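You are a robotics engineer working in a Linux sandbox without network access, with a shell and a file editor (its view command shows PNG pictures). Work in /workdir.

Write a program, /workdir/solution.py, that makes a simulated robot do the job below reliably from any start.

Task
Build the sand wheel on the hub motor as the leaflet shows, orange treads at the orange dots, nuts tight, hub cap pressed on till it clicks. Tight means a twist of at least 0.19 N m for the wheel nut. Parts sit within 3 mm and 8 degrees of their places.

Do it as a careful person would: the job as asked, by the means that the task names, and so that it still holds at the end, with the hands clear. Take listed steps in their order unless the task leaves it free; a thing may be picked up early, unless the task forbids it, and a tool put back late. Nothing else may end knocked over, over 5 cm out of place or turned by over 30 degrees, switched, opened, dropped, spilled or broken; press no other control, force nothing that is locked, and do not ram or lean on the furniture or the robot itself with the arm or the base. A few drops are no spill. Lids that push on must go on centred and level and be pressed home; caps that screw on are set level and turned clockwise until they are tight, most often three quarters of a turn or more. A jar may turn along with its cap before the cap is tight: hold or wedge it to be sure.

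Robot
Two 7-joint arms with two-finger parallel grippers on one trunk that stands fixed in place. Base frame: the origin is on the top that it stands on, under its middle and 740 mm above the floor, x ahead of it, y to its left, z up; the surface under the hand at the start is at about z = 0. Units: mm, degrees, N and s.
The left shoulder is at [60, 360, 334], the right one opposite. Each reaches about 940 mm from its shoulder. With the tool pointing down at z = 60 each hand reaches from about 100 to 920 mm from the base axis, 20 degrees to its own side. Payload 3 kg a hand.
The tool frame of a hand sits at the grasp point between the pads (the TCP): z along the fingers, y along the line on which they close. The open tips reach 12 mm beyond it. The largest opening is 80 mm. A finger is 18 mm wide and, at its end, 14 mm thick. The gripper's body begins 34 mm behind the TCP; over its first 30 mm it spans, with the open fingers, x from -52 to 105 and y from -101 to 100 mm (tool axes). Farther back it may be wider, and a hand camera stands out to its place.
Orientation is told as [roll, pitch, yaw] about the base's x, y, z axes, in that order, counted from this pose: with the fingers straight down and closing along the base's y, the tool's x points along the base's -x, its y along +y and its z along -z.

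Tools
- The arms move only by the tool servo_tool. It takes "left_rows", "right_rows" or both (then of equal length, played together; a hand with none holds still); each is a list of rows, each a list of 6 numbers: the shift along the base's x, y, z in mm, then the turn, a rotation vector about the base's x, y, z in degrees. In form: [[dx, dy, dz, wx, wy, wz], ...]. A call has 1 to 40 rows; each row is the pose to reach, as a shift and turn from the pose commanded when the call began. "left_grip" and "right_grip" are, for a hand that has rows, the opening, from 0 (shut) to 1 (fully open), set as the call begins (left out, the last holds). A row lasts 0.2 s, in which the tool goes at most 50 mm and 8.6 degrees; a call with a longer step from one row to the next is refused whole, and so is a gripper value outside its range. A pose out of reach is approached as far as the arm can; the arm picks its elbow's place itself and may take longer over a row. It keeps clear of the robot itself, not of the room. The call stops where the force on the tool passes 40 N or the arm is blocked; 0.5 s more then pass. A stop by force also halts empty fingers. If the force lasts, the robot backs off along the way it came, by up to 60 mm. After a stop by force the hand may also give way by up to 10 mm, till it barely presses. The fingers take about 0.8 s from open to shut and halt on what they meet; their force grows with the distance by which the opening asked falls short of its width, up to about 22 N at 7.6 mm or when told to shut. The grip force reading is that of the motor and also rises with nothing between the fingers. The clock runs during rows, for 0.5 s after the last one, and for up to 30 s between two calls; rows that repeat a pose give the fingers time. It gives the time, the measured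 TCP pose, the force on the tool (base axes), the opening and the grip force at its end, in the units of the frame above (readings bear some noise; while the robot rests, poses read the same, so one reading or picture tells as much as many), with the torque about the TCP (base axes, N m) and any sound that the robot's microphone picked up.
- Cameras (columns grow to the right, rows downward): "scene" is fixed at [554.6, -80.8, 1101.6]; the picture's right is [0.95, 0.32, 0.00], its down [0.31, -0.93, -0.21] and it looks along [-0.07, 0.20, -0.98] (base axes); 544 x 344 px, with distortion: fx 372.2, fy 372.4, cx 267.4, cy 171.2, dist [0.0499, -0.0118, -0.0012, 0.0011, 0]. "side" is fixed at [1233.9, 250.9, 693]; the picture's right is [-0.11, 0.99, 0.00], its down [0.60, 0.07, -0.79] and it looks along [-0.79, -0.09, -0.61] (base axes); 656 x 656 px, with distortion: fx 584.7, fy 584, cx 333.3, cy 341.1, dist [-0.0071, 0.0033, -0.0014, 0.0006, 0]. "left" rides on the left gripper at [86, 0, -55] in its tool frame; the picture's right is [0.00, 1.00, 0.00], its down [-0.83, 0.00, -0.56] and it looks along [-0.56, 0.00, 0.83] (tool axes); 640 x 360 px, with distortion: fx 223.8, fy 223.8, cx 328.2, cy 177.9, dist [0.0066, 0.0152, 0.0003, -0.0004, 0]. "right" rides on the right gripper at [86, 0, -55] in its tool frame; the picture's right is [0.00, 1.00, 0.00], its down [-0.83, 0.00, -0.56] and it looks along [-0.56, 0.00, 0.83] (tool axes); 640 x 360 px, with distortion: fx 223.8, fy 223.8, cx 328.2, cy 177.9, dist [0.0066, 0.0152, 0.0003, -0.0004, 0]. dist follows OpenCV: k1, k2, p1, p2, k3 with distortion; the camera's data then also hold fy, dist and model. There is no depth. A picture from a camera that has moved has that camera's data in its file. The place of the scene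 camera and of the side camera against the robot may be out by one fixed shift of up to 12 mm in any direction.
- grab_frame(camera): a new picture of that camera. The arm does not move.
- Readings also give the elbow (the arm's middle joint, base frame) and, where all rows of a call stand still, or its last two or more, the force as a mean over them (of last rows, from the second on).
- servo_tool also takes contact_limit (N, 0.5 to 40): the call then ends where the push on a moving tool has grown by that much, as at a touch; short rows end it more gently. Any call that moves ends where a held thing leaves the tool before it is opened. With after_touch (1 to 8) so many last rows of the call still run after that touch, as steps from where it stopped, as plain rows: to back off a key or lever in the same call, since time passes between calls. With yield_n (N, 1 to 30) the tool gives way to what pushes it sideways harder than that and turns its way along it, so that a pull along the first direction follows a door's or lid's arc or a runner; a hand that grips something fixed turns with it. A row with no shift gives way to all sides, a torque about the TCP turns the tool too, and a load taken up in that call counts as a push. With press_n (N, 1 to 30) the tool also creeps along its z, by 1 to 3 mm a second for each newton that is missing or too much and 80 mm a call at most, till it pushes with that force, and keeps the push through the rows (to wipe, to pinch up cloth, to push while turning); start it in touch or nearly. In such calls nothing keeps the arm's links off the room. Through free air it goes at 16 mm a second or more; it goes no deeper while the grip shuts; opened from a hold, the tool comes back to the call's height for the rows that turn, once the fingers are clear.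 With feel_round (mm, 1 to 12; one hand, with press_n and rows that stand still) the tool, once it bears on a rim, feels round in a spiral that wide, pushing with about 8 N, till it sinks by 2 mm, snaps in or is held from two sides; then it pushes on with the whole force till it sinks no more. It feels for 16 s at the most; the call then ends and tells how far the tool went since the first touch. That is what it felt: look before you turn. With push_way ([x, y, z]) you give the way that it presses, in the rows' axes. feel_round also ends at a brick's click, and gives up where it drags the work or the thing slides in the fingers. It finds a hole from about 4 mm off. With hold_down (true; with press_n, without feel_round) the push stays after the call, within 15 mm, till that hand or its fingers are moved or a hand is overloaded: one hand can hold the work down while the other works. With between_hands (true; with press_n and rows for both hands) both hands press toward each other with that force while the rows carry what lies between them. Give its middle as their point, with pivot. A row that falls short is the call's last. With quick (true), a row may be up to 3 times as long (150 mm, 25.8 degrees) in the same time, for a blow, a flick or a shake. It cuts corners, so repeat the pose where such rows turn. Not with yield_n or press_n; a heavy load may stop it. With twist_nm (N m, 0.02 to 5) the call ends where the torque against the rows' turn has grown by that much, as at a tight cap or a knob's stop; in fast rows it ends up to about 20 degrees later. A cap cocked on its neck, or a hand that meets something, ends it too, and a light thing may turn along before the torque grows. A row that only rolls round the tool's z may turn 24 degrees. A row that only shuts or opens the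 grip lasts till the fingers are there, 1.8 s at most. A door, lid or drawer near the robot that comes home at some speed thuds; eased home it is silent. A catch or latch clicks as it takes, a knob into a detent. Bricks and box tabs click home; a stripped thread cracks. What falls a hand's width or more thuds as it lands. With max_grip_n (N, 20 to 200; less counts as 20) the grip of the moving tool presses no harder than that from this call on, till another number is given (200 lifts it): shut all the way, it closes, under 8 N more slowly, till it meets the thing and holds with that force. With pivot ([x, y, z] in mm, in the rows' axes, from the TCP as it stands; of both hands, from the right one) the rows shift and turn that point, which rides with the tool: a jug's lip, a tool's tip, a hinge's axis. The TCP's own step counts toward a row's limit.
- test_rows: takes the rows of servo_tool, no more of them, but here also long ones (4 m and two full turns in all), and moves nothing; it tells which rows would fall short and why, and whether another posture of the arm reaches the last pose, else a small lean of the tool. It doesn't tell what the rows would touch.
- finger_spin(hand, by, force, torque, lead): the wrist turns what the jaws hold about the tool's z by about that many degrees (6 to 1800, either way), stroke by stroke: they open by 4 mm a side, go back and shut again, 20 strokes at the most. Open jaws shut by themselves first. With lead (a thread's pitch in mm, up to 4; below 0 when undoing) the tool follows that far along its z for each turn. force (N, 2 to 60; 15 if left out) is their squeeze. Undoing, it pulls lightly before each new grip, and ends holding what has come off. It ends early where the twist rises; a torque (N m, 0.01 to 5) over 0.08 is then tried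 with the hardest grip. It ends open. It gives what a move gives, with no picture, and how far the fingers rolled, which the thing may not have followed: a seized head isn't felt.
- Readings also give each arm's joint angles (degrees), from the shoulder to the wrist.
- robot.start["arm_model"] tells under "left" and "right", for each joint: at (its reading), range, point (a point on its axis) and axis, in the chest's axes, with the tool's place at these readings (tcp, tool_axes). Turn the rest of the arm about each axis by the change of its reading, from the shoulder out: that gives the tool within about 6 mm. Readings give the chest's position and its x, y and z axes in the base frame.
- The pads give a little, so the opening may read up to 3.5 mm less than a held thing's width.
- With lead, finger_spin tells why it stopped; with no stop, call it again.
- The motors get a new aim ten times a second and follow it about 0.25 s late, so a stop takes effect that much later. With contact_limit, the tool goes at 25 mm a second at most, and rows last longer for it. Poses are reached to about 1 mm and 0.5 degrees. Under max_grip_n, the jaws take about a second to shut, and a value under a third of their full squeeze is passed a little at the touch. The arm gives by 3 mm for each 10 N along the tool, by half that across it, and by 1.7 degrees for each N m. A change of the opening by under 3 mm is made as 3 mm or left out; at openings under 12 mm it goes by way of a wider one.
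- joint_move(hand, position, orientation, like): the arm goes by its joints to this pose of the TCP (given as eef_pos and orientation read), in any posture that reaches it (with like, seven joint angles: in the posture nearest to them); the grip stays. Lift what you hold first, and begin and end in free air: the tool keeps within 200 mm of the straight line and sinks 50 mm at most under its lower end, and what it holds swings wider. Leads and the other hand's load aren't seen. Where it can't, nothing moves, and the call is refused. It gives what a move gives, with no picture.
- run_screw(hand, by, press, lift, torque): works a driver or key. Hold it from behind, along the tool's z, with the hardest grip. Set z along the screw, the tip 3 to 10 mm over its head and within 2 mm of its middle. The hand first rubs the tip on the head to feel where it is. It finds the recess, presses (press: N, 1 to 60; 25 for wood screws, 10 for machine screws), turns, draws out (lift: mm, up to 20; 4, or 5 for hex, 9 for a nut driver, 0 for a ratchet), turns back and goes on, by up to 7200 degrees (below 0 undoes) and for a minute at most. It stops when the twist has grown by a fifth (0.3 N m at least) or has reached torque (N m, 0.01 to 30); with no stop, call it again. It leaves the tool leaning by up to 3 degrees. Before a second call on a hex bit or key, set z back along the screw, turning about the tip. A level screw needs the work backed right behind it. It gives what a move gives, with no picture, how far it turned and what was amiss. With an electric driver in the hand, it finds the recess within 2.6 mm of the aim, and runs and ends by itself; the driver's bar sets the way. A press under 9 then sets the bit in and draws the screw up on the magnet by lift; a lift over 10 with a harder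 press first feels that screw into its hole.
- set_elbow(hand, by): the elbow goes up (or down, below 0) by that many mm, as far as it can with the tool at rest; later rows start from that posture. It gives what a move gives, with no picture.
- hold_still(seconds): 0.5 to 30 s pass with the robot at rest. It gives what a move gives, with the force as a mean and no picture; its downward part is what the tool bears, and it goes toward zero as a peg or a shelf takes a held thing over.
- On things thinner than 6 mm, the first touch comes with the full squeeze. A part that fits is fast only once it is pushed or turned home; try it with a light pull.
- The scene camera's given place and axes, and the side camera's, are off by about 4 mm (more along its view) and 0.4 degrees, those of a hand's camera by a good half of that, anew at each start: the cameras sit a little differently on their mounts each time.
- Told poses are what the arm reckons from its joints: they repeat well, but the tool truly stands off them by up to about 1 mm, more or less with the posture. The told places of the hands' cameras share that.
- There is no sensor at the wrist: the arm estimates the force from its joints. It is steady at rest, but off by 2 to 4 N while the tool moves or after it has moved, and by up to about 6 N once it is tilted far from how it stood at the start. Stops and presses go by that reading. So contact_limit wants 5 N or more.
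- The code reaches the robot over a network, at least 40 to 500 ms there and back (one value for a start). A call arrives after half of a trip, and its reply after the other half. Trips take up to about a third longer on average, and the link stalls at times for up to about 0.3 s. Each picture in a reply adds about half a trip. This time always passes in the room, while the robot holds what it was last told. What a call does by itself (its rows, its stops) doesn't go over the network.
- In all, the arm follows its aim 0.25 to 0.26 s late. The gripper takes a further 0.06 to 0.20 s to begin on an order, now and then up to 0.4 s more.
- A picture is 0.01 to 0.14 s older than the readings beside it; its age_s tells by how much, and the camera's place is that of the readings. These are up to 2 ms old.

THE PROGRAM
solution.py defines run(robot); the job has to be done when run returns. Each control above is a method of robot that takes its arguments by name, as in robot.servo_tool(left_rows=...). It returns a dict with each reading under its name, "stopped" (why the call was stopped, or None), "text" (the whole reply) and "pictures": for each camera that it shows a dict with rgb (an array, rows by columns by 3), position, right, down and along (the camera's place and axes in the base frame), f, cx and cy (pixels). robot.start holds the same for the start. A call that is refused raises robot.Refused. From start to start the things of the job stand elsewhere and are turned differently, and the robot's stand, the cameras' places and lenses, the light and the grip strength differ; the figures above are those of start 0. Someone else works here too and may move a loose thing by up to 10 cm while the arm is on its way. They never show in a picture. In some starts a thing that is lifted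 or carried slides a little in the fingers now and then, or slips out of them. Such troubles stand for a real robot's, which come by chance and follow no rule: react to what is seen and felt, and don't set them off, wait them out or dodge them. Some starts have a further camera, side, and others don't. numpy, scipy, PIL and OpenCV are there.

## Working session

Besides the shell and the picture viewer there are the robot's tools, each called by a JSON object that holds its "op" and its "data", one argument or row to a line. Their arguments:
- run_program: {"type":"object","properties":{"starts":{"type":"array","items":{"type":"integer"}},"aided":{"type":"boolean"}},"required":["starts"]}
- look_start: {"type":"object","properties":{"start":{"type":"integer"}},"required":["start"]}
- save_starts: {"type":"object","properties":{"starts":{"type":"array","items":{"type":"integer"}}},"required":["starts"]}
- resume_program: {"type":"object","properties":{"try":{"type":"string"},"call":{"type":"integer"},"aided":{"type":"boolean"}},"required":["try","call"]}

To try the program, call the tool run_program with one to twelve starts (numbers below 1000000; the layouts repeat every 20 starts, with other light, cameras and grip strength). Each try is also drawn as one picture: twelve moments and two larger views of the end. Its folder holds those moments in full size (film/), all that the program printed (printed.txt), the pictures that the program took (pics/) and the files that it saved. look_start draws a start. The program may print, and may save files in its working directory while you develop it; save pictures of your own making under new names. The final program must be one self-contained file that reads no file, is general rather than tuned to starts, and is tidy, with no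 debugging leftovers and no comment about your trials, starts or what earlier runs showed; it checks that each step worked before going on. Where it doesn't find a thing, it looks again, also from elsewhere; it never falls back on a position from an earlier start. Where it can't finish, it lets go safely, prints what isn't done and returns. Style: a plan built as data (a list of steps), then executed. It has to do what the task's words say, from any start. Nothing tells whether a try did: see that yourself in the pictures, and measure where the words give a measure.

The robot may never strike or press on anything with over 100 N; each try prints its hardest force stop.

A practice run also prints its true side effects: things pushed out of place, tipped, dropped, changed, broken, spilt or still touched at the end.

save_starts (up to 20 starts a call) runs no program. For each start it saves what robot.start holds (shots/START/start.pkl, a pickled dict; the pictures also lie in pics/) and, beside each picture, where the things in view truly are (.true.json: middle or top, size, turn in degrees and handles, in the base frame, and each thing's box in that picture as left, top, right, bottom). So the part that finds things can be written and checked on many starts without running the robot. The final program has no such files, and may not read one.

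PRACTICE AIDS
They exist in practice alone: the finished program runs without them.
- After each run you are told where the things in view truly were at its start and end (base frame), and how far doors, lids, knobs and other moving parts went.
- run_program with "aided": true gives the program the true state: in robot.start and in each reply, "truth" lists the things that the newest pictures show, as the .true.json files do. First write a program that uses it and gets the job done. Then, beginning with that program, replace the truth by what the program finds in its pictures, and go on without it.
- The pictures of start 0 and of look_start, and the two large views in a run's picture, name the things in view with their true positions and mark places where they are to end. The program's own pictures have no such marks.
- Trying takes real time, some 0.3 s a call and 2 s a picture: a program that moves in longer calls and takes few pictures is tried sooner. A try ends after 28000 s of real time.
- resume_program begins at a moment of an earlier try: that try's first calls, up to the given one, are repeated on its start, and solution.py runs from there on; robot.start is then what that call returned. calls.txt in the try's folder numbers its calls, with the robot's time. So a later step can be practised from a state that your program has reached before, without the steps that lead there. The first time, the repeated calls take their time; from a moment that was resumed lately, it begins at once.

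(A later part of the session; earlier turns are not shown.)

```bash
cd /workdir; cat src/c_view.py src/d_find.py
```

```text
# ---------------------------------------------------------------- pictures

class Mount:
    """What is learnt of a hand's camera."""

    def __init__(self):
        self.error = np.eye(4)      # how it really sits, from where it is told to be
        self.offset = np.zeros(3)   # the shift that makes this arm agree with the other one
        self.greys = []             # the colours in which it has shown the grey board


def sample(image, uv):
    """The image at these (column, row) places, of any array form."""
    flat = np.asarray(uv, np.float32).reshape(-1, 2)
    padded = np.zeros((len(flat) // 1000 + 1, 1000, 2), np.float32)
    padded.reshape(-1, 2)[:len(flat)] = flat
    values = cv2.remap(image, padded, None, cv2.INTER_LINEAR, borderMode=cv2.BORDER_REPLICATE)
    values = values.reshape(-1, *image.shape[2:])[:len(flat)]
    return values.reshape(uv.shape[:-1] + image.shape[2:]).astype(np.float32)


def plainness(change, level):
    """How plain a change of colour is at this brightness, from 0 to 1."""
    return change / (change + 4 + 0.07 * level)


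class View:
    """A picture without distortion, with its camera's pose."""

    def __init__(self, picture, mount, tool, gap):
        self.f, self.centre = picture["f"], np.array([picture["cx"], picture["cy"]])
        lens = np.array([[self.f, 0, picture["cx"]], [0, self.f, picture["cy"]], [0, 0, 1]])
        real = lens.copy()
        real[1, 1] = picture.get("fy", self.f)
        self.size = np.array(picture["rgb"].shape[1::-1])
        maps = cv2.initUndistortRectifyMap(real, np.array(picture.get("dist", np.zeros(5)), float),
                                           None, lens, tuple(self.size), cv2.CV_32FC1)
        flat = cv2.remap(picture["rgb"], *maps, cv2.INTER_CUBIC, borderMode=cv2.BORDER_REPLICATE)
        self.rgb = cv2.GaussianBlur(flat, (0, 0), 0.6)
        self.told = frame(picture["position"] + mount.offset, picture["along"], picture["down"])
        self.mount, self.tints = mount, None
        self.screens = moved(tool, gripper(round(gap)).solids[:2])
        self.clear = np.ones(self.rgb.shape[:2], np.uint8)
        for block in finger_blocks(gap):
            shade = self.outline(apply(tool, block))
            cv2.fillConvexPoly(self.clear, shade, 0)
            cv2.polylines(self.clear, [shade], True, 0, 12)

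    @property
    def pose(self):
        return self.told @ self.mount.error

    @property
    def eye(self):
        return self.pose[:3, 3]

    def project(self, points):
        local = apply(inv(self.pose), points)
        return local[..., :2] / np.maximum(local[..., 2:], 1.0) * self.f + self.centre

    def outline(self, corners):
        return cv2.convexHull(self.project(corners).round().astype(np.int32))

    def inside(self, uv, border=3):
        return ((uv > border) & (uv < self.size - 1 - border)).all(-1)

    def edge_offsets(self, uv, normals, reach):
        """Along each normal: how many pixels off the likeliest edge is, and how plain it is."""
        steps = np.arange(-np.ceil(reach) - 2, np.ceil(reach) + 2.1, 0.5)
        line = uv[:, None] + steps[:, None] * normals[:, None]
        beside = normals[:, None, ::-1] * [-1.2, 1.2]
        colours = sum(sample(self.rgb, line + k * beside) for k in (-1, 0, 1)) / 3
        change = np.linalg.norm(colours[:, 2:] - colours[:, :-2], axis=2)
        plain = plainness(change, colours[:, 1:-1].mean(2))
        peak = (change[:, 1:-1] >= change[:, :-2]) & (change[:, 1:-1] > change[:, 2:])
        merit = peak * plain[:, 1:-1] ** 2 * np.exp(-0.5 * (steps[2:-2] / reach) ** 2)
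        rows, best = np.arange(len(uv)), merit.argmax(1) + 1
        before, top, after = (change[rows, best + k] for k in (-1, 0, 1))
        fine = np.clip(0.5 * (before - after) / np.minimum(before - 2 * top + after, -1e-6), -1, 1)
        return steps[best + 1] + 0.5 * fine, plain[rows, best] * (merit.max(1) > 0)

    def match(self, shape, pose, reach, screens=()):
        """The shape's visible edge points, their normals in the picture and the edges found."""
        eye = self.eye
        shown = shape.seen(apply(inv(pose), eye))
        points = apply(pose, shape.points[shown])
        uv = self.project(points)
        along = self.project(points + 0.5 * shape.tangents[shown] @ pose[:3, :3].T) - uv
        scale = self.f / np.linalg.norm(points - eye, axis=1)
        keep = self.inside(uv) & (np.linalg.norm(along, axis=1) > 0.12 * scale)
        keep &= ~hidden(self.screens, points, eye) & ~hidden(screens, points, eye)
        normals = unit(along[keep])[:, ::-1] * [-1, 1]
        if not keep.any():
            return points[keep], normals, np.zeros(0), np.zeros(0)
        return points[keep], normals, *self.edge_offsets(uv[keep], normals, reach)

    def slopes(self, points, normals):
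        """Pixels along each normal for each mm that its point moves, in the camera's axes."""
        local = apply(inv(self.pose), points)
        depth = local[:, 2:]
        return local, np.c_[normals, -np.sum(normals * local[:, :2], 1) / depth[:, 0]] * self.f / depth


def fit(shape, pose, views, reaches=(5, 3, 2, 1.5, 1, 1), give=(30, 30), screens=(), mount=None):
    """Shift and turn a shape until its edges lie on those in the views.

    give holds how far (mm, degrees) it is expected to stray, as two numbers or as a covariance.
    With mount, the seat of the views' camera is fitted along with it.
    Returns the pose and the share of its edges that were found there."""
    start = pose
    spread = np.diag(np.repeat(give, 3) ** 2.0) if np.ndim(give) == 1 else give
    stiff = np.linalg.inv(block_diag(spread, np.diag(np.repeat((2.5, 0.3) if mount else (1e-4, 1e-4), 3) ** 2)))
    for reach in reaches:
        slopes, offsets, weights = [], [], []
        for view in views:
            points, normals, offset, plain = view.match(shape, pose, reach, screens)
            local, own = view.slopes(points, normals)
            pull = own @ view.pose[:3, :3].T
            slopes.append(np.c_[pull, np.radians(np.cross(points - pose[:3, 3], pull)),
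                                -own, -np.radians(np.cross(local, own))])
            offsets.append(offset)
            weights.append(plain ** 2)
        slope, offset, weight = (np.concatenate(x) for x in (slopes, offsets, weights))
        strayed = np.r_[between(start, pose), between(np.eye(4), mount.error if mount else np.eye(4))]
        step = np.zeros(12)
        for _ in range(3):
            trust = 0.3 * weight / (1 + ((offset - slope @ step) / (0.5 * reach)) ** 2) / reach ** 2
            step = np.linalg.solve(slope.T * trust @ slope + stiff, slope.T * trust @ offset - stiff @ strayed)
        pose = stepped(pose, step[:6])
        if mount:
            mount.error = stepped(mount.error, step[6:])
    found = np.sqrt(weight) * np.exp(-0.5 * ((offset - slope @ step) / 0.8) ** 2)
    return pose, found.sum() / (len(found) + 10)


# ---------------------------------------------------------------- finding things

ORANGE, BLACK, RED, BRASS, BLUE = range(5)
CELL = 3.0
SURE, PLAIN = 0.3, 0.42     # the scores from which a fitted part is believed, and is beyond doubt

# The rounds of a search, each allowing for more glare: in what share of the views a cell has to be
# tinted, how much the tints count in a score, and the score that a nut or the cap needs.
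ROUNDS = ((0.72, 1.0, PLAIN), (0.55, 1.0, SURE + 0.05), (0.38, 0.5, SURE + 0.07))


def ramp(value, none, full):
    return np.clip((value - none) / (full - none), 0, 1)


def board_grey(view, board, top):
    """The colour that the grey board has in the light and shade at each pixel."""
    small = cv2.resize(view.rgb.astype(np.float32), None, fx=0.25, fy=0.25, interpolation=cv2.INTER_AREA)
    u, v = np.meshgrid(np.arange(1.5, view.size[0], 4), np.arange(1.5, view.size[1], 4))
    rays = np.stack([u - view.centre[0], v - view.centre[1], 0 * u + view.f], -1) @ view.pose[:3, :3].T
    places = view.eye + rays * (top - view.eye[2]) / np.minimum(rays[..., 2:], -1e-6)
    neutral = (np.ptp(small, axis=2) < 0.3 * small.max(2)) & (view.clear[::4, ::4] > 0)
    on_board = neutral & (outside(board, places) < 1)
    grey = usual = np.median(view.mount.greys or [np.full(3, 125.0)], axis=0)
    if on_board.sum() > 100:
        grey = np.percentile(small[on_board], 60, axis=0)
        view.mount.greys.append(grey)
        grey = grey * np.clip(grey.mean(), 0.65 * usual.mean(), 1.3 * usual.mean()) / grey.mean()
    lit, light = small.mean(2) / grey.mean(), np.ones_like(u)
    for _ in range(3):
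        plain = on_board & (lit > 0.68 * light) & (lit < 1.4)
        light = (ndimage.gaussian_filter(lit * plain, 4) + 0.02) / (ndimage.gaussian_filter(1.0 * plain, 4) + 0.02)
    return (cv2.resize(np.minimum(light, 1.1), tuple(view.size))[..., None] * grey).astype(np.float32)


def tints(view, board, top):
    """For each pixel, how orange, black, red, brassy and blue it is, from 0 to 255."""
    r, g, b = np.moveaxis(view.rgb / board_grey(view, board, top) + 0.02, 2, 0)
    warm, yellow, bright = np.log(r / g), np.log(g / b), np.maximum(r, np.maximum(g, b))
    orange = ramp(warm, 0.27, 0.4) * ramp(yellow / np.maximum(warm, 0.1), 0.55, 0.8)
    red = ramp(warm, 0.45, 0.7) * ramp(yellow / np.maximum(warm, 0.1), 0.7, 0.5)
    black = ramp(bright, 0.75, 0.55) * ramp(np.abs(r - g), 0.12, 0.07) * ramp(np.abs(g - b), 0.2, 0.12)
    brass = ramp(yellow, 0.35, 0.55) * ramp(warm, 0.45, 0.3) * ramp(warm, -0.2, -0.08)
    blue = ramp(warm + yellow, -0.15, -0.35)
    return (255 * np.dstack([orange, black, red, brass, blue])).astype(np.uint8)


def find_discs(view, radius, height, most=4):
    """The likeliest middles of level discs of this size."""
    xs, ys = np.arange(0, 1000, 2.0), np.arange(-300, 400, 2.0)
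    uv = view.project(np.stack([*np.meshgrid(xs, ys), np.full((len(ys), len(xs)), height)], -1))
    flat = sample(view.rgb, uv)
    dx, dy = cv2.Sobel(flat, cv2.CV_32F, 1, 0), cv2.Sobel(flat, cv2.CV_32F, 0, 1)
    norm = ((dx * dx + dy * dy).sum(2) + 3000) / np.maximum(view.inside(uv), 1e-6)
    span = np.arange(-radius // 2 - 5, radius // 2 + 6) * 2.0
    x, y = np.meshgrid(span, span)
    ring, twice = np.exp(-0.5 * ((np.hypot(x, y) - radius) / 2.5) ** 2), 2 * np.arctan2(y, x)
    votes = (cv2.filter2D((dx * dx - dy * dy).sum(2) / norm, -1, ring * np.cos(twice))
             + cv2.filter2D(2 * (dx * dy).sum(2) / norm, -1, ring * np.sin(twice)))
    rows, columns = np.nonzero(votes == ndimage.maximum_filter(votes, 15))
    best = np.argsort(-votes[rows, columns])[:most]
    return np.c_[xs[columns[best]], ys[rows[best]], np.full(len(best), height)]


def find_level(shape, radius, height, view, headings=range(0, 120, 10)):
    """Poses and scores, best first, of a rim or of the motor standing level."""
    found = []
    for middle in find_discs(view, radius, height):
        guesses = [fit(shape, shift(*middle) @ turn(z=a), [view], (4, 2, 1), level(4, 5)) for a in headings]
        found.append(fit(shape, max(guesses, key=lambda guess: guess[1])[0], [view], give=level(4, 5, 4)))
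    return sorted(found, key=lambda guess: -guess[1])


def level(slide, swing, rise=1.5, lean=0.7):
    """How a thing that rests on a level face may stray."""
    return np.diag(np.array([slide, slide, rise, lean, lean, swing], float) ** 2)


class Hull:
    """The cells of a box of space that show in each tint from wherever they are seen."""

    def __init__(self, views, low, high, taken):
        self.low = np.array(low, float)
        form = np.ceil((np.array(high) - self.low) / CELL).astype(int)
        self.cells = np.moveaxis(np.indices(form, np.float32), 0, -1) * np.float32(CELL) + np.float32(low)
        self.shares = np.zeros((*form, 4), np.float16)
        for first in range(0, form[0], 20):
            self.shares[first:first + 20] = self.vote(views, self.cells[first:first + 20])
        self.fill(ROUNDS[-1][0])
        self.drop(taken)
        self.shares[~self.filled] = 0

    @staticmethod
    def vote(views, cells):
        """Each cell's share of each tint, over the views that show it; near ones count more."""
        votes, weight = np.zeros((*cells.shape[:3], 4)), np.zeros(cells.shape[:3])
        count = np.zeros(cells.shape[:3], int)
        for view in views:
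            uv = view.project(cells)
            shown = view.inside(uv)
            shown[shown] = sample(view.clear, uv[shown]) > 0.5
            near = 1e4 / np.sum((cells[shown] - view.eye) ** 2, 1)
            votes[shown] += near[:, None] * sample(view.tints, uv[shown])[:, :BLUE] / 255
            weight[shown] += near
            count += shown
        return votes / (weight[..., None] + 1e-9) * (count >= min(3, len(views)))[..., None]

    def fill(self, least):
        self.filled = self.shares.sum(3) > least

    def of(self, kind):
        """The filled cells that have this kind's tints."""
        return self.filled & (self.shares[..., list(kind.tints)].sum(3) > 0.5)

    def drop(self, covers):
        cells = self.cells[self.filled]
        self.filled[self.filled] = ~np.concatenate([covers(some) for some in np.array_split(cells, 12)])

    def seed(self, kind):
        """The middle of the densest lump of this kind's tint, and its bulk against the kind's."""
        cells = (self.filled & (self.shares[..., kind.tints[0]] > 0.5)).astype(np.float32)
        spread = 0.45 * kind.shape.radius / CELL
        lump = (ndimage.gaussian_filter(cells, spread, mode="constant")
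                - ndimage.gaussian_filter(cells, 2 * spread, mode="constant", truncate=2.5))
        peak = np.unravel_index(lump.argmax(), lump.shape)
        whole = kind.shape.density(spread * CELL) - kind.shape.density(2 * spread * CELL)
        return self.cells[peak].astype(float), lump[peak] / whole

    def settle(self, kind, seed, floor=None):
        """Poses near the seed, best first, in which the shape lies snugly within the hull.

        With the height of a floor, only poses in which it rests on that."""
        first = np.maximum(((seed - self.low) / CELL).astype(int) - 22, 0)
        cells = np.pad(self.of(kind)[tuple(slice(i, i + 45) for i in first)], 4)
        depth = ndimage.distance_transform_edt(~cells) - ndimage.distance_transform_edt(cells)
        depth = ndimage.gaussian_filter(CELL * (depth - 0.5 * np.sign(depth)), 0.6)
        fields = np.stack([depth, *np.gradient(depth, CELL)], -1)
        ups = [up for up in itertools.product((-1, 0, 1), repeat=3) if any(up)]
        if floor is not None:
            ups = [up for up, _ in kind.shape.rests] + kind.shape.round_part * [(0.9, 0, 0.44)]
        spins = np.array([(turn(z=a) @ inv(frame(np.zeros(3), up, [0.3, 0.5, 0.81])))[:3, :3]
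                          for up in ups for a in range(0, 360, 30)])
        places, damping = np.tile(seed, (len(spins), 1)), np.repeat([1.0, 0.1], 3)
        if floor is not None:
            places[:, 2] = floor - (kind.shape.corners @ spins[:, 2].T).min(0)
            damping[2:5] = 1e6
        for _ in range(14):
            arms = kind.shape.corners @ spins.transpose(0, 2, 1)
            index = (arms + places[:, None] - self.low) / CELL - first + 4
            nearest = np.clip(np.round(index).astype(int), 0, np.array(depth.shape) - 1)
            values = fields[nearest[..., 0], nearest[..., 1], nearest[..., 2]]
            normal = values[..., 1:]
            off = values[..., 0] + CELL * np.sum(normal * (index - nearest), 2)
            trust = np.where(off > 0, 1.0, 0.35) / (1 + (off / 4) ** 2)
            slope = np.concatenate([normal, np.radians(np.cross(arms, normal))], 2)
            weighted = (slope * trust[..., None]).transpose(0, 2, 1)
            step = -np.linalg.solve(weighted @ slope + np.diag(damping), weighted @ off[..., None])[..., 0]
            places += step[:, :3]
            spins = Rotation.from_rotvec(step[:, 3:], degrees=True).as_matrix() @ spins
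        poses = np.tile(np.eye(4), (len(spins), 1, 1))
        poses[:, :3, :3], poses[:, :3, 3] = spins, places
        cost = (np.where(off > 0, 1.0, 0.35) * np.log1p((off / 2.5) ** 2)).mean(1)
        best = []
        for i in np.argsort(cost + 9 * (np.linalg.norm(places - seed, axis=1) > 0.7 * kind.shape.radius)):
            if len(best) < len(spins) // 8 and all(kind.shape.differs(poses[i], other) > 7 for other in best):
                best.append(poses[i])
        return best


def tint_share(kind, pose, views, screens=()):
    """How much of the shape's skin shows in the tints that it has."""
    if not kind.tints:
        return 1.0
    shape, right, total = kind.shape, 0.0, 5.0
    for view in views:
        points = apply(pose, shape.skin)
        uv = view.project(points)
        shown = view.inside(uv) & ~hidden(shape.solids, shape.skin, apply(inv(pose), view.eye), 2.5)
        shown &= (sample(view.clear, uv) > 0.5) & ~hidden(screens, points, view.eye)
        tint = np.where(shape.skin[shown, 2] < 0, kind.tints[-1], kind.tints[0])
        right += sample(view.tints, uv[shown])[np.arange(len(tint)), tint].sum() / 255
        total += len(tint)
    return right / total


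def nearest_views(views, place, most=5):
    showing = [v for v in views if v.inside(v.project(place), 10) and sample(v.clear, v.project(place)) > 0.5]
    return sorted(showing, key=lambda view: np.linalg.norm(view.eye - place))[:most]


def clutter(shape, pose, views):
    """How much the views show of edges within the shape's outline where it has none."""
    found = [np.zeros(1)]
    for view in views:
        covered = np.zeros_like(view.clear)
        for block in shape.blocks:
            cv2.fillConvexPoly(covered, view.outline(apply(pose, block)), 1)
        uv = np.argwhere(covered & view.clear)[:, ::-1]
        edges = view.project(apply(pose, shape.points[shape.seen(apply(inv(pose), view.eye))]))
        uv = uv[view.inside(uv) & (cKDTree(edges).query(uv)[0] > 2.2)]
        change = np.linalg.norm([sample(view.rgb, uv + d) - sample(view.rgb, uv - d) for d in np.eye(2)], axis=(0, 2))
        found.append(plainness(change / 2, sample(view.rgb, uv).mean(1)) ** 2)
    return np.concatenate(found).mean()


def identify(kind, guesses, views, screens, doubt=0.0, colour=1.0):
    """The pose, near one of the guesses, that agrees best with the views, and its score.

    While the score is under doubt, the turned poses that look much the same are tried too.
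    colour is how much the tints count beside the edges; glare spoils them in a near view."""
    shape, views = kind.shape, nearest_views(views, guesses[0][:3, 3], 6)

    def best_of(poses):
        for number, reaches, most in ((3, (4, 2, 1.2), 8), (6, (3, 2, 1.5, 1), 2), (6, (2, 1.5, 1, 1), 1)):
            fitted = [fit(shape, pose, views[:number], reaches, (4, 6), screens) for pose in poses]
            scores = [score * (1 - colour + colour * tint_share(kind, pose, views[:number], screens))
                      for pose, score in fitted]
            poses = [fitted[i][0] for i in np.argsort(scores)[::-1][:most]]
        return poses[0], max(scores)

    if not views:
        return guesses[0], 0.0
    pose, score = best_of(guesses)
    while shape.twins and 0.1 < score < doubt:
        twin, rival = best_of([pose @ twin for twin in shape.twins])
        if rival - clutter(shape, twin, views) < score - clutter(shape, pose, views) + 0.01:
            break
        pose, score = twin, rival
    return pose, score


def find_parts(wanted, views, low, high, taken, screens, floor):
    """Up to the wanted number of each kind within a box of space, as (kind, pose)."""
    if not wanted:
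        return []
    hull, found, wanted = Hull(views, low, high, taken), [], dict(wanted)
    for (least, colour, needed), kind in itertools.product(ROUNDS, wanted):
        if not wanted[kind]:
            continue
        hull.fill(least)
        for other, place in found:
            hull.drop(lambda cells: outside(moved(place, other.shape.solids), cells) < (4 if other is kind else 6))
        for _ in range(2 * wanted[kind] + 3):
            seed, bulk = hull.seed(kind)
            if bulk < 0.3 or not wanted[kind]:
                break
            guesses = hull.settle(kind, seed, floor(seed)) + hull.settle(kind, seed)
            pose, score = identify(kind, guesses, views, screens, 1.0, colour)
            hull.drop(lambda cells: np.linalg.norm(cells - seed, axis=1) < 0.5 * kind.shape.radius)
            enough = score > (needed if kind.shape.round_part else SURE + 0.05)
            if enough and outside(screens, apply(pose, kind.shape.skin)).min() > -3:
                found.append((kind, pose))
                wanted[kind] -= 1
                screens = np.concatenate([screens, moved(pose, kind.shape.solids)])
                hull.drop(lambda cells: outside(moved(pose, kind.shape.solids), cells) < 4)
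    return found
```

```bash
cd /workdir; cat src/e_arm.py src/f_bench.py
```

```text
# ---------------------------------------------------------------- arms

class Trouble(Exception):
    """A step did not work; the text says what was seen or felt."""


class Kinematics:
    """One arm's joints, worked out for many poses at once, with the elbow kept up."""

    def __init__(self, start, side):
        model = start["arm_model"][side]
        chest = shift(*start["chest position"])
        chest[:3, :3] = np.transpose(start["chest axes"])
        tool = shift(*model["tcp"])
        tool[:3, :3] = np.transpose(model["tool_axes"])
        self.tool = frame(apply(chest, tool[:3, 3]), (chest @ tool)[:3, 2], (chest @ tool)[:3, 1])
        self.points = apply(chest, model["point"])
        self.axes = unit(np.array(model["axis"]) @ chest[:3, :3].T)
        self.at = np.array(model["at"], float)
        self.low, self.high = np.array(model["range"], float).T
        self.shoulder = self.points[0]

    def forward(self, joints):
        """Tool poses, and each joint's point and axis."""
        joints = np.atleast_2d(joints)
        n = len(joints)
        spin, offset = np.tile(np.eye(3), (n, 1, 1)), np.zeros((n, 3))
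        points, axes = np.zeros((n, 7, 3)), np.zeros((n, 7, 3))
        for j in range(7):
            axes[:, j] = spin @ self.axes[j]
            points[:, j] = spin @ self.points[j] + offset
            spin = spin @ Rotation.from_rotvec(
                np.outer(joints[:, j] - self.at[j], self.axes[j]), degrees=True).as_matrix()
            offset = points[:, j] - spin @ self.points[j]
        poses = np.tile(np.eye(4), (n, 1, 1))
        poses[:, :3, :3] = spin @ self.tool[:3, :3]
        poses[:, :3, 3] = spin @ self.tool[:3, 3] + offset
        return poses, points, axes

    def solve(self, poses):
        """Joint angles for tool poses, and the degrees left to the nearest joint's end."""
        poses = np.asarray(poses).reshape(-1, 4, 4)
        joints = np.tile(self.at, (len(poses), 1))
        joints[:, [2, 4]] = 0
        wrist = poses[:, :3, 3] - 200 * poses[:, :3, 2] - self.shoulder
        bearing = np.degrees(np.arctan2(wrist[:, 1], wrist[:, 0]))
        first = heading(self.tool[:3, 3] - self.shoulder)
        joints[:, 0] += wrap(bearing - first) * np.sign(self.axes[0, 2])
        now, _, axes = self.forward(joints)
        quat = Rotation.from_matrix(now[:, :3, :3].transpose(0, 2, 1) @ poses[:, :3, :3]).as_quat()
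        sense = np.sign(np.sum(axes[:, 6] * now[:, :3, 2], 1))
        joints[:, 6] += sense * 2 * np.degrees(np.arctan2(quat[:, 2], quat[:, 3]))
        free = [0, 1, 3, 4, 5, 6]
        for _ in range(25):
            now, points, axes = self.forward(joints)
            spin = Rotation.from_matrix(poses[:, :3, :3] @ now[:, :3, :3].transpose(0, 2, 1))
            error = np.c_[(poses[:, :3, 3] - now[:, :3, 3]) / 300, spin.as_rotvec()]
            lever = np.cross(axes, now[:, None, :3, 3] - points) / 300
            slope = np.concatenate([lever, axes], 2)[:, free]
            step = np.linalg.solve(slope @ slope.transpose(0, 2, 1) + 1e-3 * np.eye(6),
                                   slope @ error[..., None])[..., 0]
            step *= np.minimum(1, 0.35 / (np.abs(step).max(1, keepdims=True) + 1e-9))
            joints[:, free] += np.degrees(step)
        middle = (self.low + self.high) / 2
        joints = middle + wrap(joints - middle)
        margin = np.minimum(joints - self.low, self.high - joints).min(1)
        return joints, np.where(np.abs(error).max(1) < 0.004, margin, -180.0)


def line(start, goal, pace=45.0, swing=8.0):
    """Rows along a straight way, of at most pace mm and swing degrees each."""
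    far, turned = apart(start, goal)
    n = int(max(1, np.ceil(far / pace), np.ceil(turned / swing)))
    return [stepped(start, between(start, goal) * (i + 1) / n) for i in range(n)]


class Hand:
    """One arm with its gripper and camera, and the part that it holds."""

    def __init__(self, robot, side, home):
        self.robot, self.side, self.home = robot, side, home
        self.arm, self.mount = Kinematics(robot.start, side), Mount()
        self.load, self.grasp, self.heard = None, None, ""
        self.read(robot.start)
        self.aim = self.pose

    def read(self, reply):
        side = self.side
        self.pose = shift(*(reply[side + "_eef_pos"] + self.mount.offset))
        told = Rotation.from_euler("xyz", reply[side + "_orientation"], degrees=True)
        self.pose[:3, :3] = told.as_matrix() @ FINGERS_DOWN[:3, :3]
        self.reply, self.gap = reply, reply[side + "_finger_gap"]
        self.twist = reply[side + "_moment"][2]
        self.heard += str(reply.get("heard", ""))
        if self.load:
            self.load.pose = self.pose @ inv(self.grasp)

    def call(self, tool, **arguments):
        """Use one of the robot's tools. Tells why it was stopped, if it was."""
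        try:
            self.read(getattr(self.robot, tool)(**arguments))
        except self.robot.Refused as refusal:
            raise Trouble(f"{tool} was refused: {refusal}")
        self.aim = self.pose
        return self.reply["stopped"]

    def rows(self, poses):
        """The poses as rows from the present aim; their turn goes on evenly past half a circle."""
        rows = [np.zeros(6)]
        for pose in poses:
            short = between(self.aim, pose)
            long = short - np.r_[0, 0, 0, 360 * unit(short[3:])]
            rows.append(min(short, long, key=lambda row: np.linalg.norm(row - rows[-1])))
        return {self.side + "_rows": [row.tolist() for row in rows[1:]]}

    def play(self, poses, gap=None, **options):
        """Run through these poses, one a row. Tells why it was stopped, if it was."""
        if gap is not None:
            options[self.side + "_grip"] = float(np.clip(gap / 80, 0, 1))
        for first in range(0, len(poses), 36):
            some = poses[first:first + 36]
            stop = self.call("servo_tool", **self.rows(line(self.aim, some[0], 48, 8.5) + some[1:]), **options)
            far, turned = apart(self.pose, some[-1])
            if stop or far > 40 or turned > 15:
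                return stop or "the arm fell short"
            if far < 2 and turned < 1.5:
                self.aim = some[-1]
        return None

    def cruise(self, poses, gap=None):
        """Run through poses in free air. The elbow tends to sink as the tool leans, so it is raised on the way."""
        leans = np.cumsum([angle(a[:3, 2], b[:3, 2]) for a, b in zip([self.aim] + poses, poses)])
        for _, leg in itertools.groupby(zip(leans // 30, poses), key=lambda pair: pair[0]):
            stop = self.play([pose for _, pose in leg], gap)
            if stop:
                return stop
            plain, margin = self.arm.solve(self.pose)
            sunk = self.arm.forward(plain)[1][0, 3, 2] - self.reply[self.side + "_elbow"][2]
            if sunk > 50 and margin[0] > 5:
                self.call("set_elbow", hand=self.side, by=sunk)
        return None

    def move(self, goal, pace=45.0, **options):
        """Go straight to a pose."""
        return self.play(line(self.aim, goal, pace) + [goal], **options)

    def feel_toward(self, goal, pace, force, near=3.5):
        """Go toward a pose until something is touched. The force is only estimated, so an early touch is felt twice."""
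        if self.move(goal, pace, contact_limit=force) and apart(self.pose, goal)[0] > near:
            self.move(goal, 2, contact_limit=force)

    def set_gap(self, gap):
        self.play([self.aim] * 5, gap)

    def sweep(self, start, goal):
        """Rows along the way that the joints allow, kept from sagging between the two poses."""
        far, turned = apart(start, goal)
        if turned < 20 and np.linalg.norm((goal - start)[:2, 3]) < 150:
            return line(start, goal) if far + turned > 0.1 else []
        joints, margin = self.arm.solve([start, goal])
        if margin.min() < -90:
            return line(start, goal)
        parts = np.linspace(0, 1, 241)
        way = self.arm.forward(joints[0] + np.outer(parts, joints[1] - joints[0]))[0]
        way[:, 2, 3] = np.maximum(way[:, 2, 3], start[2, 3] + parts * (goal[2, 3] - start[2, 3]))
        way[0], way[-1] = start, goal
        rows = [start]
        for before, pose in zip(way, way[1:]):
            far, turned = apart(rows[-1], pose)
            if far > 45 or turned > 8.2:
                rows.append(before)
        return rows[1:] + [goal]

    def reaches(self, poses):
        """Ask the robot whether the arm can run through these poses."""
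        some = np.unique(np.linspace(0, len(poses) - 1, 40).round().astype(int))
        try:
            return "every row is in reach" in self.robot.test_rows(**self.rows([poses[i] for i in some]))["text"]
        except self.robot.Refused:
            return False

    def strayed(self):
        """Whether the arm's posture is far from the plain one for which ways are planned."""
        return np.abs(self.arm.solve(self.pose)[0] - self.reply[self.side + "_joint angles"]).max() > 70

    def straighten(self):
        """Rise into free air, and go by the joints to the plain posture at the hand's own side."""
        self.move(shift(z=max(0.0, 420 - self.pose[2, 3])) @ self.aim, 15)
        told = Rotation.from_matrix((self.home @ FINGERS_DOWN)[:3, :3]).as_euler("xyz", degrees=True)
        self.call("joint_move", hand=self.side, position=self.home[:3, 3].tolist(), orientation=told.tolist(),
                  like=self.arm.solve(self.home)[0][0].tolist())

    def look(self):
        picture = self.robot.grab_frame(camera=self.side)["pictures"][self.side]
        return View(picture, self.mount, self.pose, self.gap)


# ---------------------------------------------------------------- the kit and the bench

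STAND_OFF = 55.0    # from how far back the fingers come to a part, and how far they leave it


def fan(spot, closing, width, cost, most=-1, tilts=range(0, 360, 15), depths=(0,), aside=0.0):
    """Grasps that close along one line through a spot of a part, with the fingers at each tilt round it.

    most is how far the fingers may lean when they seat the part; below 0 they can't seat it.
    depths and aside draw the hand back, so that only the tips or the corners of the pads grip."""
    start = frame(spot, -UP if abs(closing[2]) < 0.5 else polar(1, 0), closing)
    for tilt, depth in itertools.product(tilts, depths):
        pose = start @ shift(-aside * np.sign(wrap(tilt))) @ turn(y=tilt) @ shift(z=-3 - depth)
        yield pose, width, cost + (depth + aside) / 3, lean(pose) < most + 1


class Grasps:
    """Tool poses in a part's frame, with the width gripped, a cost, and whether they can seat it."""

    def __init__(self, shape, fans):
        poses, widths, costs, seating = (np.array(column) for column in zip(*itertools.chain(*fans)))
        free = np.zeros(len(poses), bool)
        for width in set(widths):
            some = widths == width
            free[some] = clearance(gripper(round(width + 4)), poses[some], [(shape, np.eye(4))], 1.0) > 0
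        self.poses, self.widths, self.costs, self.seating = poses[free], widths[free], costs[free], seating[free]


def tread_grasps():
    lines = []
    for sign in (1, -1):
        for z, cost, most in ((14, 0, 30), (0, 1, -1), (-14, 0.5, -1)):
            lines.append(((4.6, 0, z), sign * polar(1, 90), 52.2, cost + 0.5, most))
        for a, z, cost, most in ((0, 14, 0, 30), (0, -14, 0, -1), (9.5, 0, 1, -1), (8, -9, 1, -1),
                                 (8, 9, 1, -1), (-9, -17, 1.5, -1), (-9, 17, 1.5, -1)):
            lines.append((polar(76.1, a, z) - [SLOT_RADIUS, 0, 0], sign * polar(1, a), 25.8, cost, most))
        lines.append(((0, 0, -TAB_LENGTH / 2), sign * UP, 2 * TREAD_HALF + TAB_LENGTH, 3))
    return Grasps(TREAD, [fan(*one, depths=(0, 4)) for one in lines])


def boss_grasps(shape, height, width, every):
    return Grasps(shape, [fan(height * UP, polar(1, a), width, 0, 0, [0]) for a in range(every // 2, 360, every)])


def round_grasps(shape, length, spots):
    """Grasps across a part's axis, and from end to end; a spot is a height, a width, a cost and a lean."""
    fans = [fan(np.zeros(3), sign * UP, length, 4, depths=(0, 3)) for sign in (1, -1)]
    for z, *rest in spots:
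        fans += [fan(z * UP, polar(1, a), *rest[:2], depths=(3,)) for a in (90, 270)]
        fans += [fan(z * UP, polar(1, a), *rest, (*range(0, 360, 15), 52.5, 232.5)) for a in range(10, 360, 20)]
        fans += [fan(z * UP, polar(1, a), *rest, (-29, -25, 50, 151, 155, 230), aside=7.5) for a in range(0, 360, 9)]
    return Grasps(shape, fans)


@dataclass(eq=False)
class Kind:
    name: str
    count: int
    shape: Shape
    tints: tuple
    grasps: Grasps = None
    symmetry: int = 360     # turned by so many degrees, it sits in the wheel as well
    entry: float = 0.0      # the height over its seat at which it begins to engage,
    home: float = 0.0       # below which it may be let go,
    deepest: float = 0.0    # down to which it is pushed,
    rest: float = 0.0       # and at which it then rests


TREAD_GRASPS = tread_grasps()
NUT_GRASPS = round_grasps(NUT, 22.7, [(11, 25, 0, 15), (5.3, 25, 0.5, -1), (-11, 14.8, 0.5, -1), (-14, 14.8, 1, -1)])
CAP_GRASPS = round_grasps(CAP, 23.5, [(8, 32, 0, 45), (1.5, 32, 0.5, -1), (-4.5, 32, 0.5, -1), (-8, 32, 1, -1)])

HUB = Kind("hub motor", 1, MOTOR, ())
WHITE_RIM = Kind("slotted rim", 1, SLOTTED_RIM, (), boss_grasps(SLOTTED_RIM, 19, 39.5, 20), 120, 74.5, 16, 4, 0)
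BLUE_RIM = Kind("outer rim", 1, OUTER_RIM, (BLUE,), boss_grasps(OUTER_RIM, 12.5, 32.5, 30), 120, 22, 5, -3, 0)
ORANGE_TREAD = Kind("orange tread", 3, TREAD, (ORANGE,), TREAD_GRASPS, 360, TAB_LENGTH, 4.2, -2, 0)
BLACK_TREAD = Kind("black tread", 6, TREAD, (BLACK,), TREAD_GRASPS, 360, TAB_LENGTH, 4.2, -2, 0)
WHEEL_NUT = Kind("wheel nut", 3, NUT, (BLACK, BRASS), NUT_GRASPS, 30, 10, 9, 3, 6.5)
HUB_CAP = Kind("hub cap", 1, CAP, (RED,), CAP_GRASPS, 5, 6.5, 4.5, -1, 1.0)
RIMS, DARK_PARTS = (WHITE_RIM, BLUE_RIM), (HUB_CAP, BLACK_TREAD, WHEEL_NUT)
SMALL_PARTS = (ORANGE_TREAD, *DARK_PARTS)


@dataclass(eq=False)
class Part:
    kind: Kind
    pose: np.ndarray
    step: object = None     # the step that has seated it; None while it is loose

    @property
    def place(self):
        return self.pose[:3, 3]


# In the base frame: the table, the robot's own feet, and the side of the table where the leaflet stands.
TABLE = Body([box(-400, 1500, -900, 900, -200, 0)], np.zeros((1, 3)))
FEET = blocks_body(drum(57, 0, 30, 3, 0), drum(47, 0, 125, 3, 0), drum(26, 0, 900, 3, 0),
                   *(block for y in (360, -360) for block in (
                       drum(80, 0, 140, 60, y), drum(66, 0, 400, 60, y), box(-95, 30, y - 92, y + 92, 0, 60))), pitch=25)
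LEAFLET = blocks_body(np.array([(x, y, z) for x, front in ((110, -150), (250, -138), (650, -138), (770, -165))
                                for y, z in ((front, 0), (front - 155, 272), (-430, 0), (-430, 272))], float), pitch=40)

# From the board's foot under the motor's axis: the board and the holders on it.
FLANGE_HEIGHT, BOARD_TOP = 57.0, 11.0
BOARD = Body([box(-356, 356, -138, 180, -5, BOARD_TOP)], box(-356, 356, -138, 180, 0, BOARD_TOP))
RAILS = [(side * x, y) for x in (154, 237, 320) for side, y in ((-1, 76), (1, 76), (1, 142))]
PEGS, CAP_SEAT, HOLDER_TOP = [(x, 142) for x in (-255, -195, -135)], (-320, 144), 20.0
HOLDERS = [(blocks_body(box(-w, w, -d, d, BOARD_TOP, HOLDER_TOP), pitch=6), shift(*place))
           for w, d, places in ((20, 13, RAILS), (2, 2, PEGS), (21, 21, [CAP_SEAT])) for place in places]
WHOLE_WHEEL = blocks_body(drum(93, FLANGE_HEIGHT, 146), pitch=6)
UNDER_WHEEL = blocks_body(drum(96, 0, FLANGE_HEIGHT + 6))


class Bench:
    """Where the parts are."""

    def __init__(self):
        self.parts, self.board = [], None

    def of(self, *kinds):
        return [part for part in self.parts if part.kind in kinds]

    def loose(self, *kinds):
        return [part for part in self.of(*(kinds or RIMS + SMALL_PARTS)) if part.step is None]

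    def missing(self, kinds=RIMS + SMALL_PARTS):
        counts = {kind: kind.count - len(self.of(kind)) for kind in kinds}
        return {kind: count for kind, count in counts.items() if count > 0}

    def bodies(self, *without):
        return [(part.kind.shape, part.pose) for part in self.parts if part not in without]

    def things(self, *without):
        """All that a hand could touch, but these parts."""
        things = [(body, np.eye(4)) for body in (TABLE, FEET, LEAFLET)] + self.bodies(*without)
        if self.board is not None:
            things += [(BOARD, self.board)] + [(body, self.board @ place) for body, place in HOLDERS]
        return things

    def screens(self, *without):
        """The solids that may hide a part from a camera."""
        return np.concatenate([FEET.solids] + [moved(pose, body.solids) for body, pose in self.bodies(*without)])

    def floor(self, place):
        """The height of the table, the board or the wheel under a place."""
        solids = np.concatenate([moved(self.board, BOARD.solids)] + [
            moved(part.pose, part.kind.shape.solids) for part in self.of(HUB, *RIMS)])
        heights = np.arange(np.floor(place[2]), 0, -1.0)
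        below = heights[outside(solids, np.c_[np.tile(place[:2], (len(heights), 1)), heights]) < 0.6]
        return below[0] if len(below) else 0.0

    def free_spots(self, part):
        """Level spots with room round them for a part and a hand, the roomiest first."""
        spots = np.array([(x, y, 0.0) for x in range(-240, 301, 30) for y in (*range(-90, 141, 30), 235, 255)])
        spots = apply(self.board, spots[np.linalg.norm(spots, axis=1) > 150 + part.kind.shape.radius])
        spots[:, 2] = [self.floor(spot + 12 * UP) for spot in spots]
        holders = np.concatenate([moved(self.board @ place, body.solids) for body, place in HOLDERS])
        room = np.minimum(outside(self.screens(part), spots + 8 * UP), outside(holders, spots + 5 * UP) + 15)
        order = np.argsort(-np.minimum(room, 100) + 0.05 * np.linalg.norm(spots - part.place, axis=1))
        return spots[order[room[order] > part.kind.shape.radius + 20]]

    def free_rails(self, part):
        """The poses in which a tread would stand in a pair of rails, clear of the other parts."""
        poses = np.array([self.board @ shift(x, y, HOLDER_TOP + TREAD_HALF) @ turn(z=a)
                          for x, y in RAILS for a in (90, -90)])
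        return poses[clearance(TREAD, poses, self.bodies(part), 20.0) > 15]

    def follow_board(self, views, doubted=()):
        """The board lies loose on the table. If the views show the wheel elsewhere, move all that is built with it."""
        built = [part for part in self.parts if part.step]
        top = max((part for part in self.of(HUB, *RIMS) if part in built and part not in doubted),
                  key=lambda part: part.place[2])
        pose, score = fit(top.kind.shape, top.pose, views, give=level(5, 4), screens=self.screens(top))
        slid, turned = (pose - top.pose)[:2, 3], wrap(heading(pose[:3, 0]) - heading(top.pose[:3, 0]))
        if score > SURE and (np.linalg.norm(slid) > 1.5 or abs(turned) > 1.2):
            move = shift(*(top.place[:2] + slid)) @ turn(z=turned) @ shift(*-top.place[:2])
            self.board = move @ self.board
            for part in built:
                part.pose = move @ part.pose

    def take_stock(self, views, low, high):
        """Check the loose parts in a box of space against the views, and look there for the missing ones."""
        for part in self.loose():
            if (low < part.place).all() and (part.place < high).all() and len(nearest_views(views, part.place)) > 2:
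                part.pose, score = identify(part.kind, [part.pose], views, self.screens(part), PLAIN, 0.5)
                if score < SURE:
                    self.parts.remove(part)
        for kind in self.missing(RIMS):
            self.find_rim(kind, views)
        screens, below = self.screens(), [BOARD] if self.loose(WHITE_RIM) else [BOARD, UNDER_WHEEL]
        below = moved(self.board, np.concatenate([body.solids for body in below]))
        found = find_parts(self.missing(SMALL_PARTS), views, low, high,
                           lambda cells: (outside(screens, cells) < 4) | (outside(below, cells) < 0),
                           screens, self.floor)
        self.parts += [Part(kind, upright(pose)) for kind, pose in found]

    def find_rim(self, kind, views):
        found = []
        for view in views:
            guesses = [pose for pose, _ in find_level(kind.shape, 82, BOARD_TOP + 9, view)
                       if outside(self.screens(), pose[:3, 3]) > 20]
            found += [identify(kind, [pose], views, self.screens(), 1.0) for pose in guesses[:2]]
            if found and max(score for _, score in found) > PLAIN:
                break
        pose, score = max(found, key=lambda guess: guess[1], default=(None, 0))
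        if score > SURE:
            self.parts.append(Part(kind, upright(pose, 1.5)))


def upright(pose, within=4.0):
    """The pose with its z axis made plumb, if it nearly is."""
    for up in (UP, -UP):
        if angle(pose[:3, 2], up) < within:
            return frame(pose[:3, 3], up, pose[:3, 1])
    return pose
```

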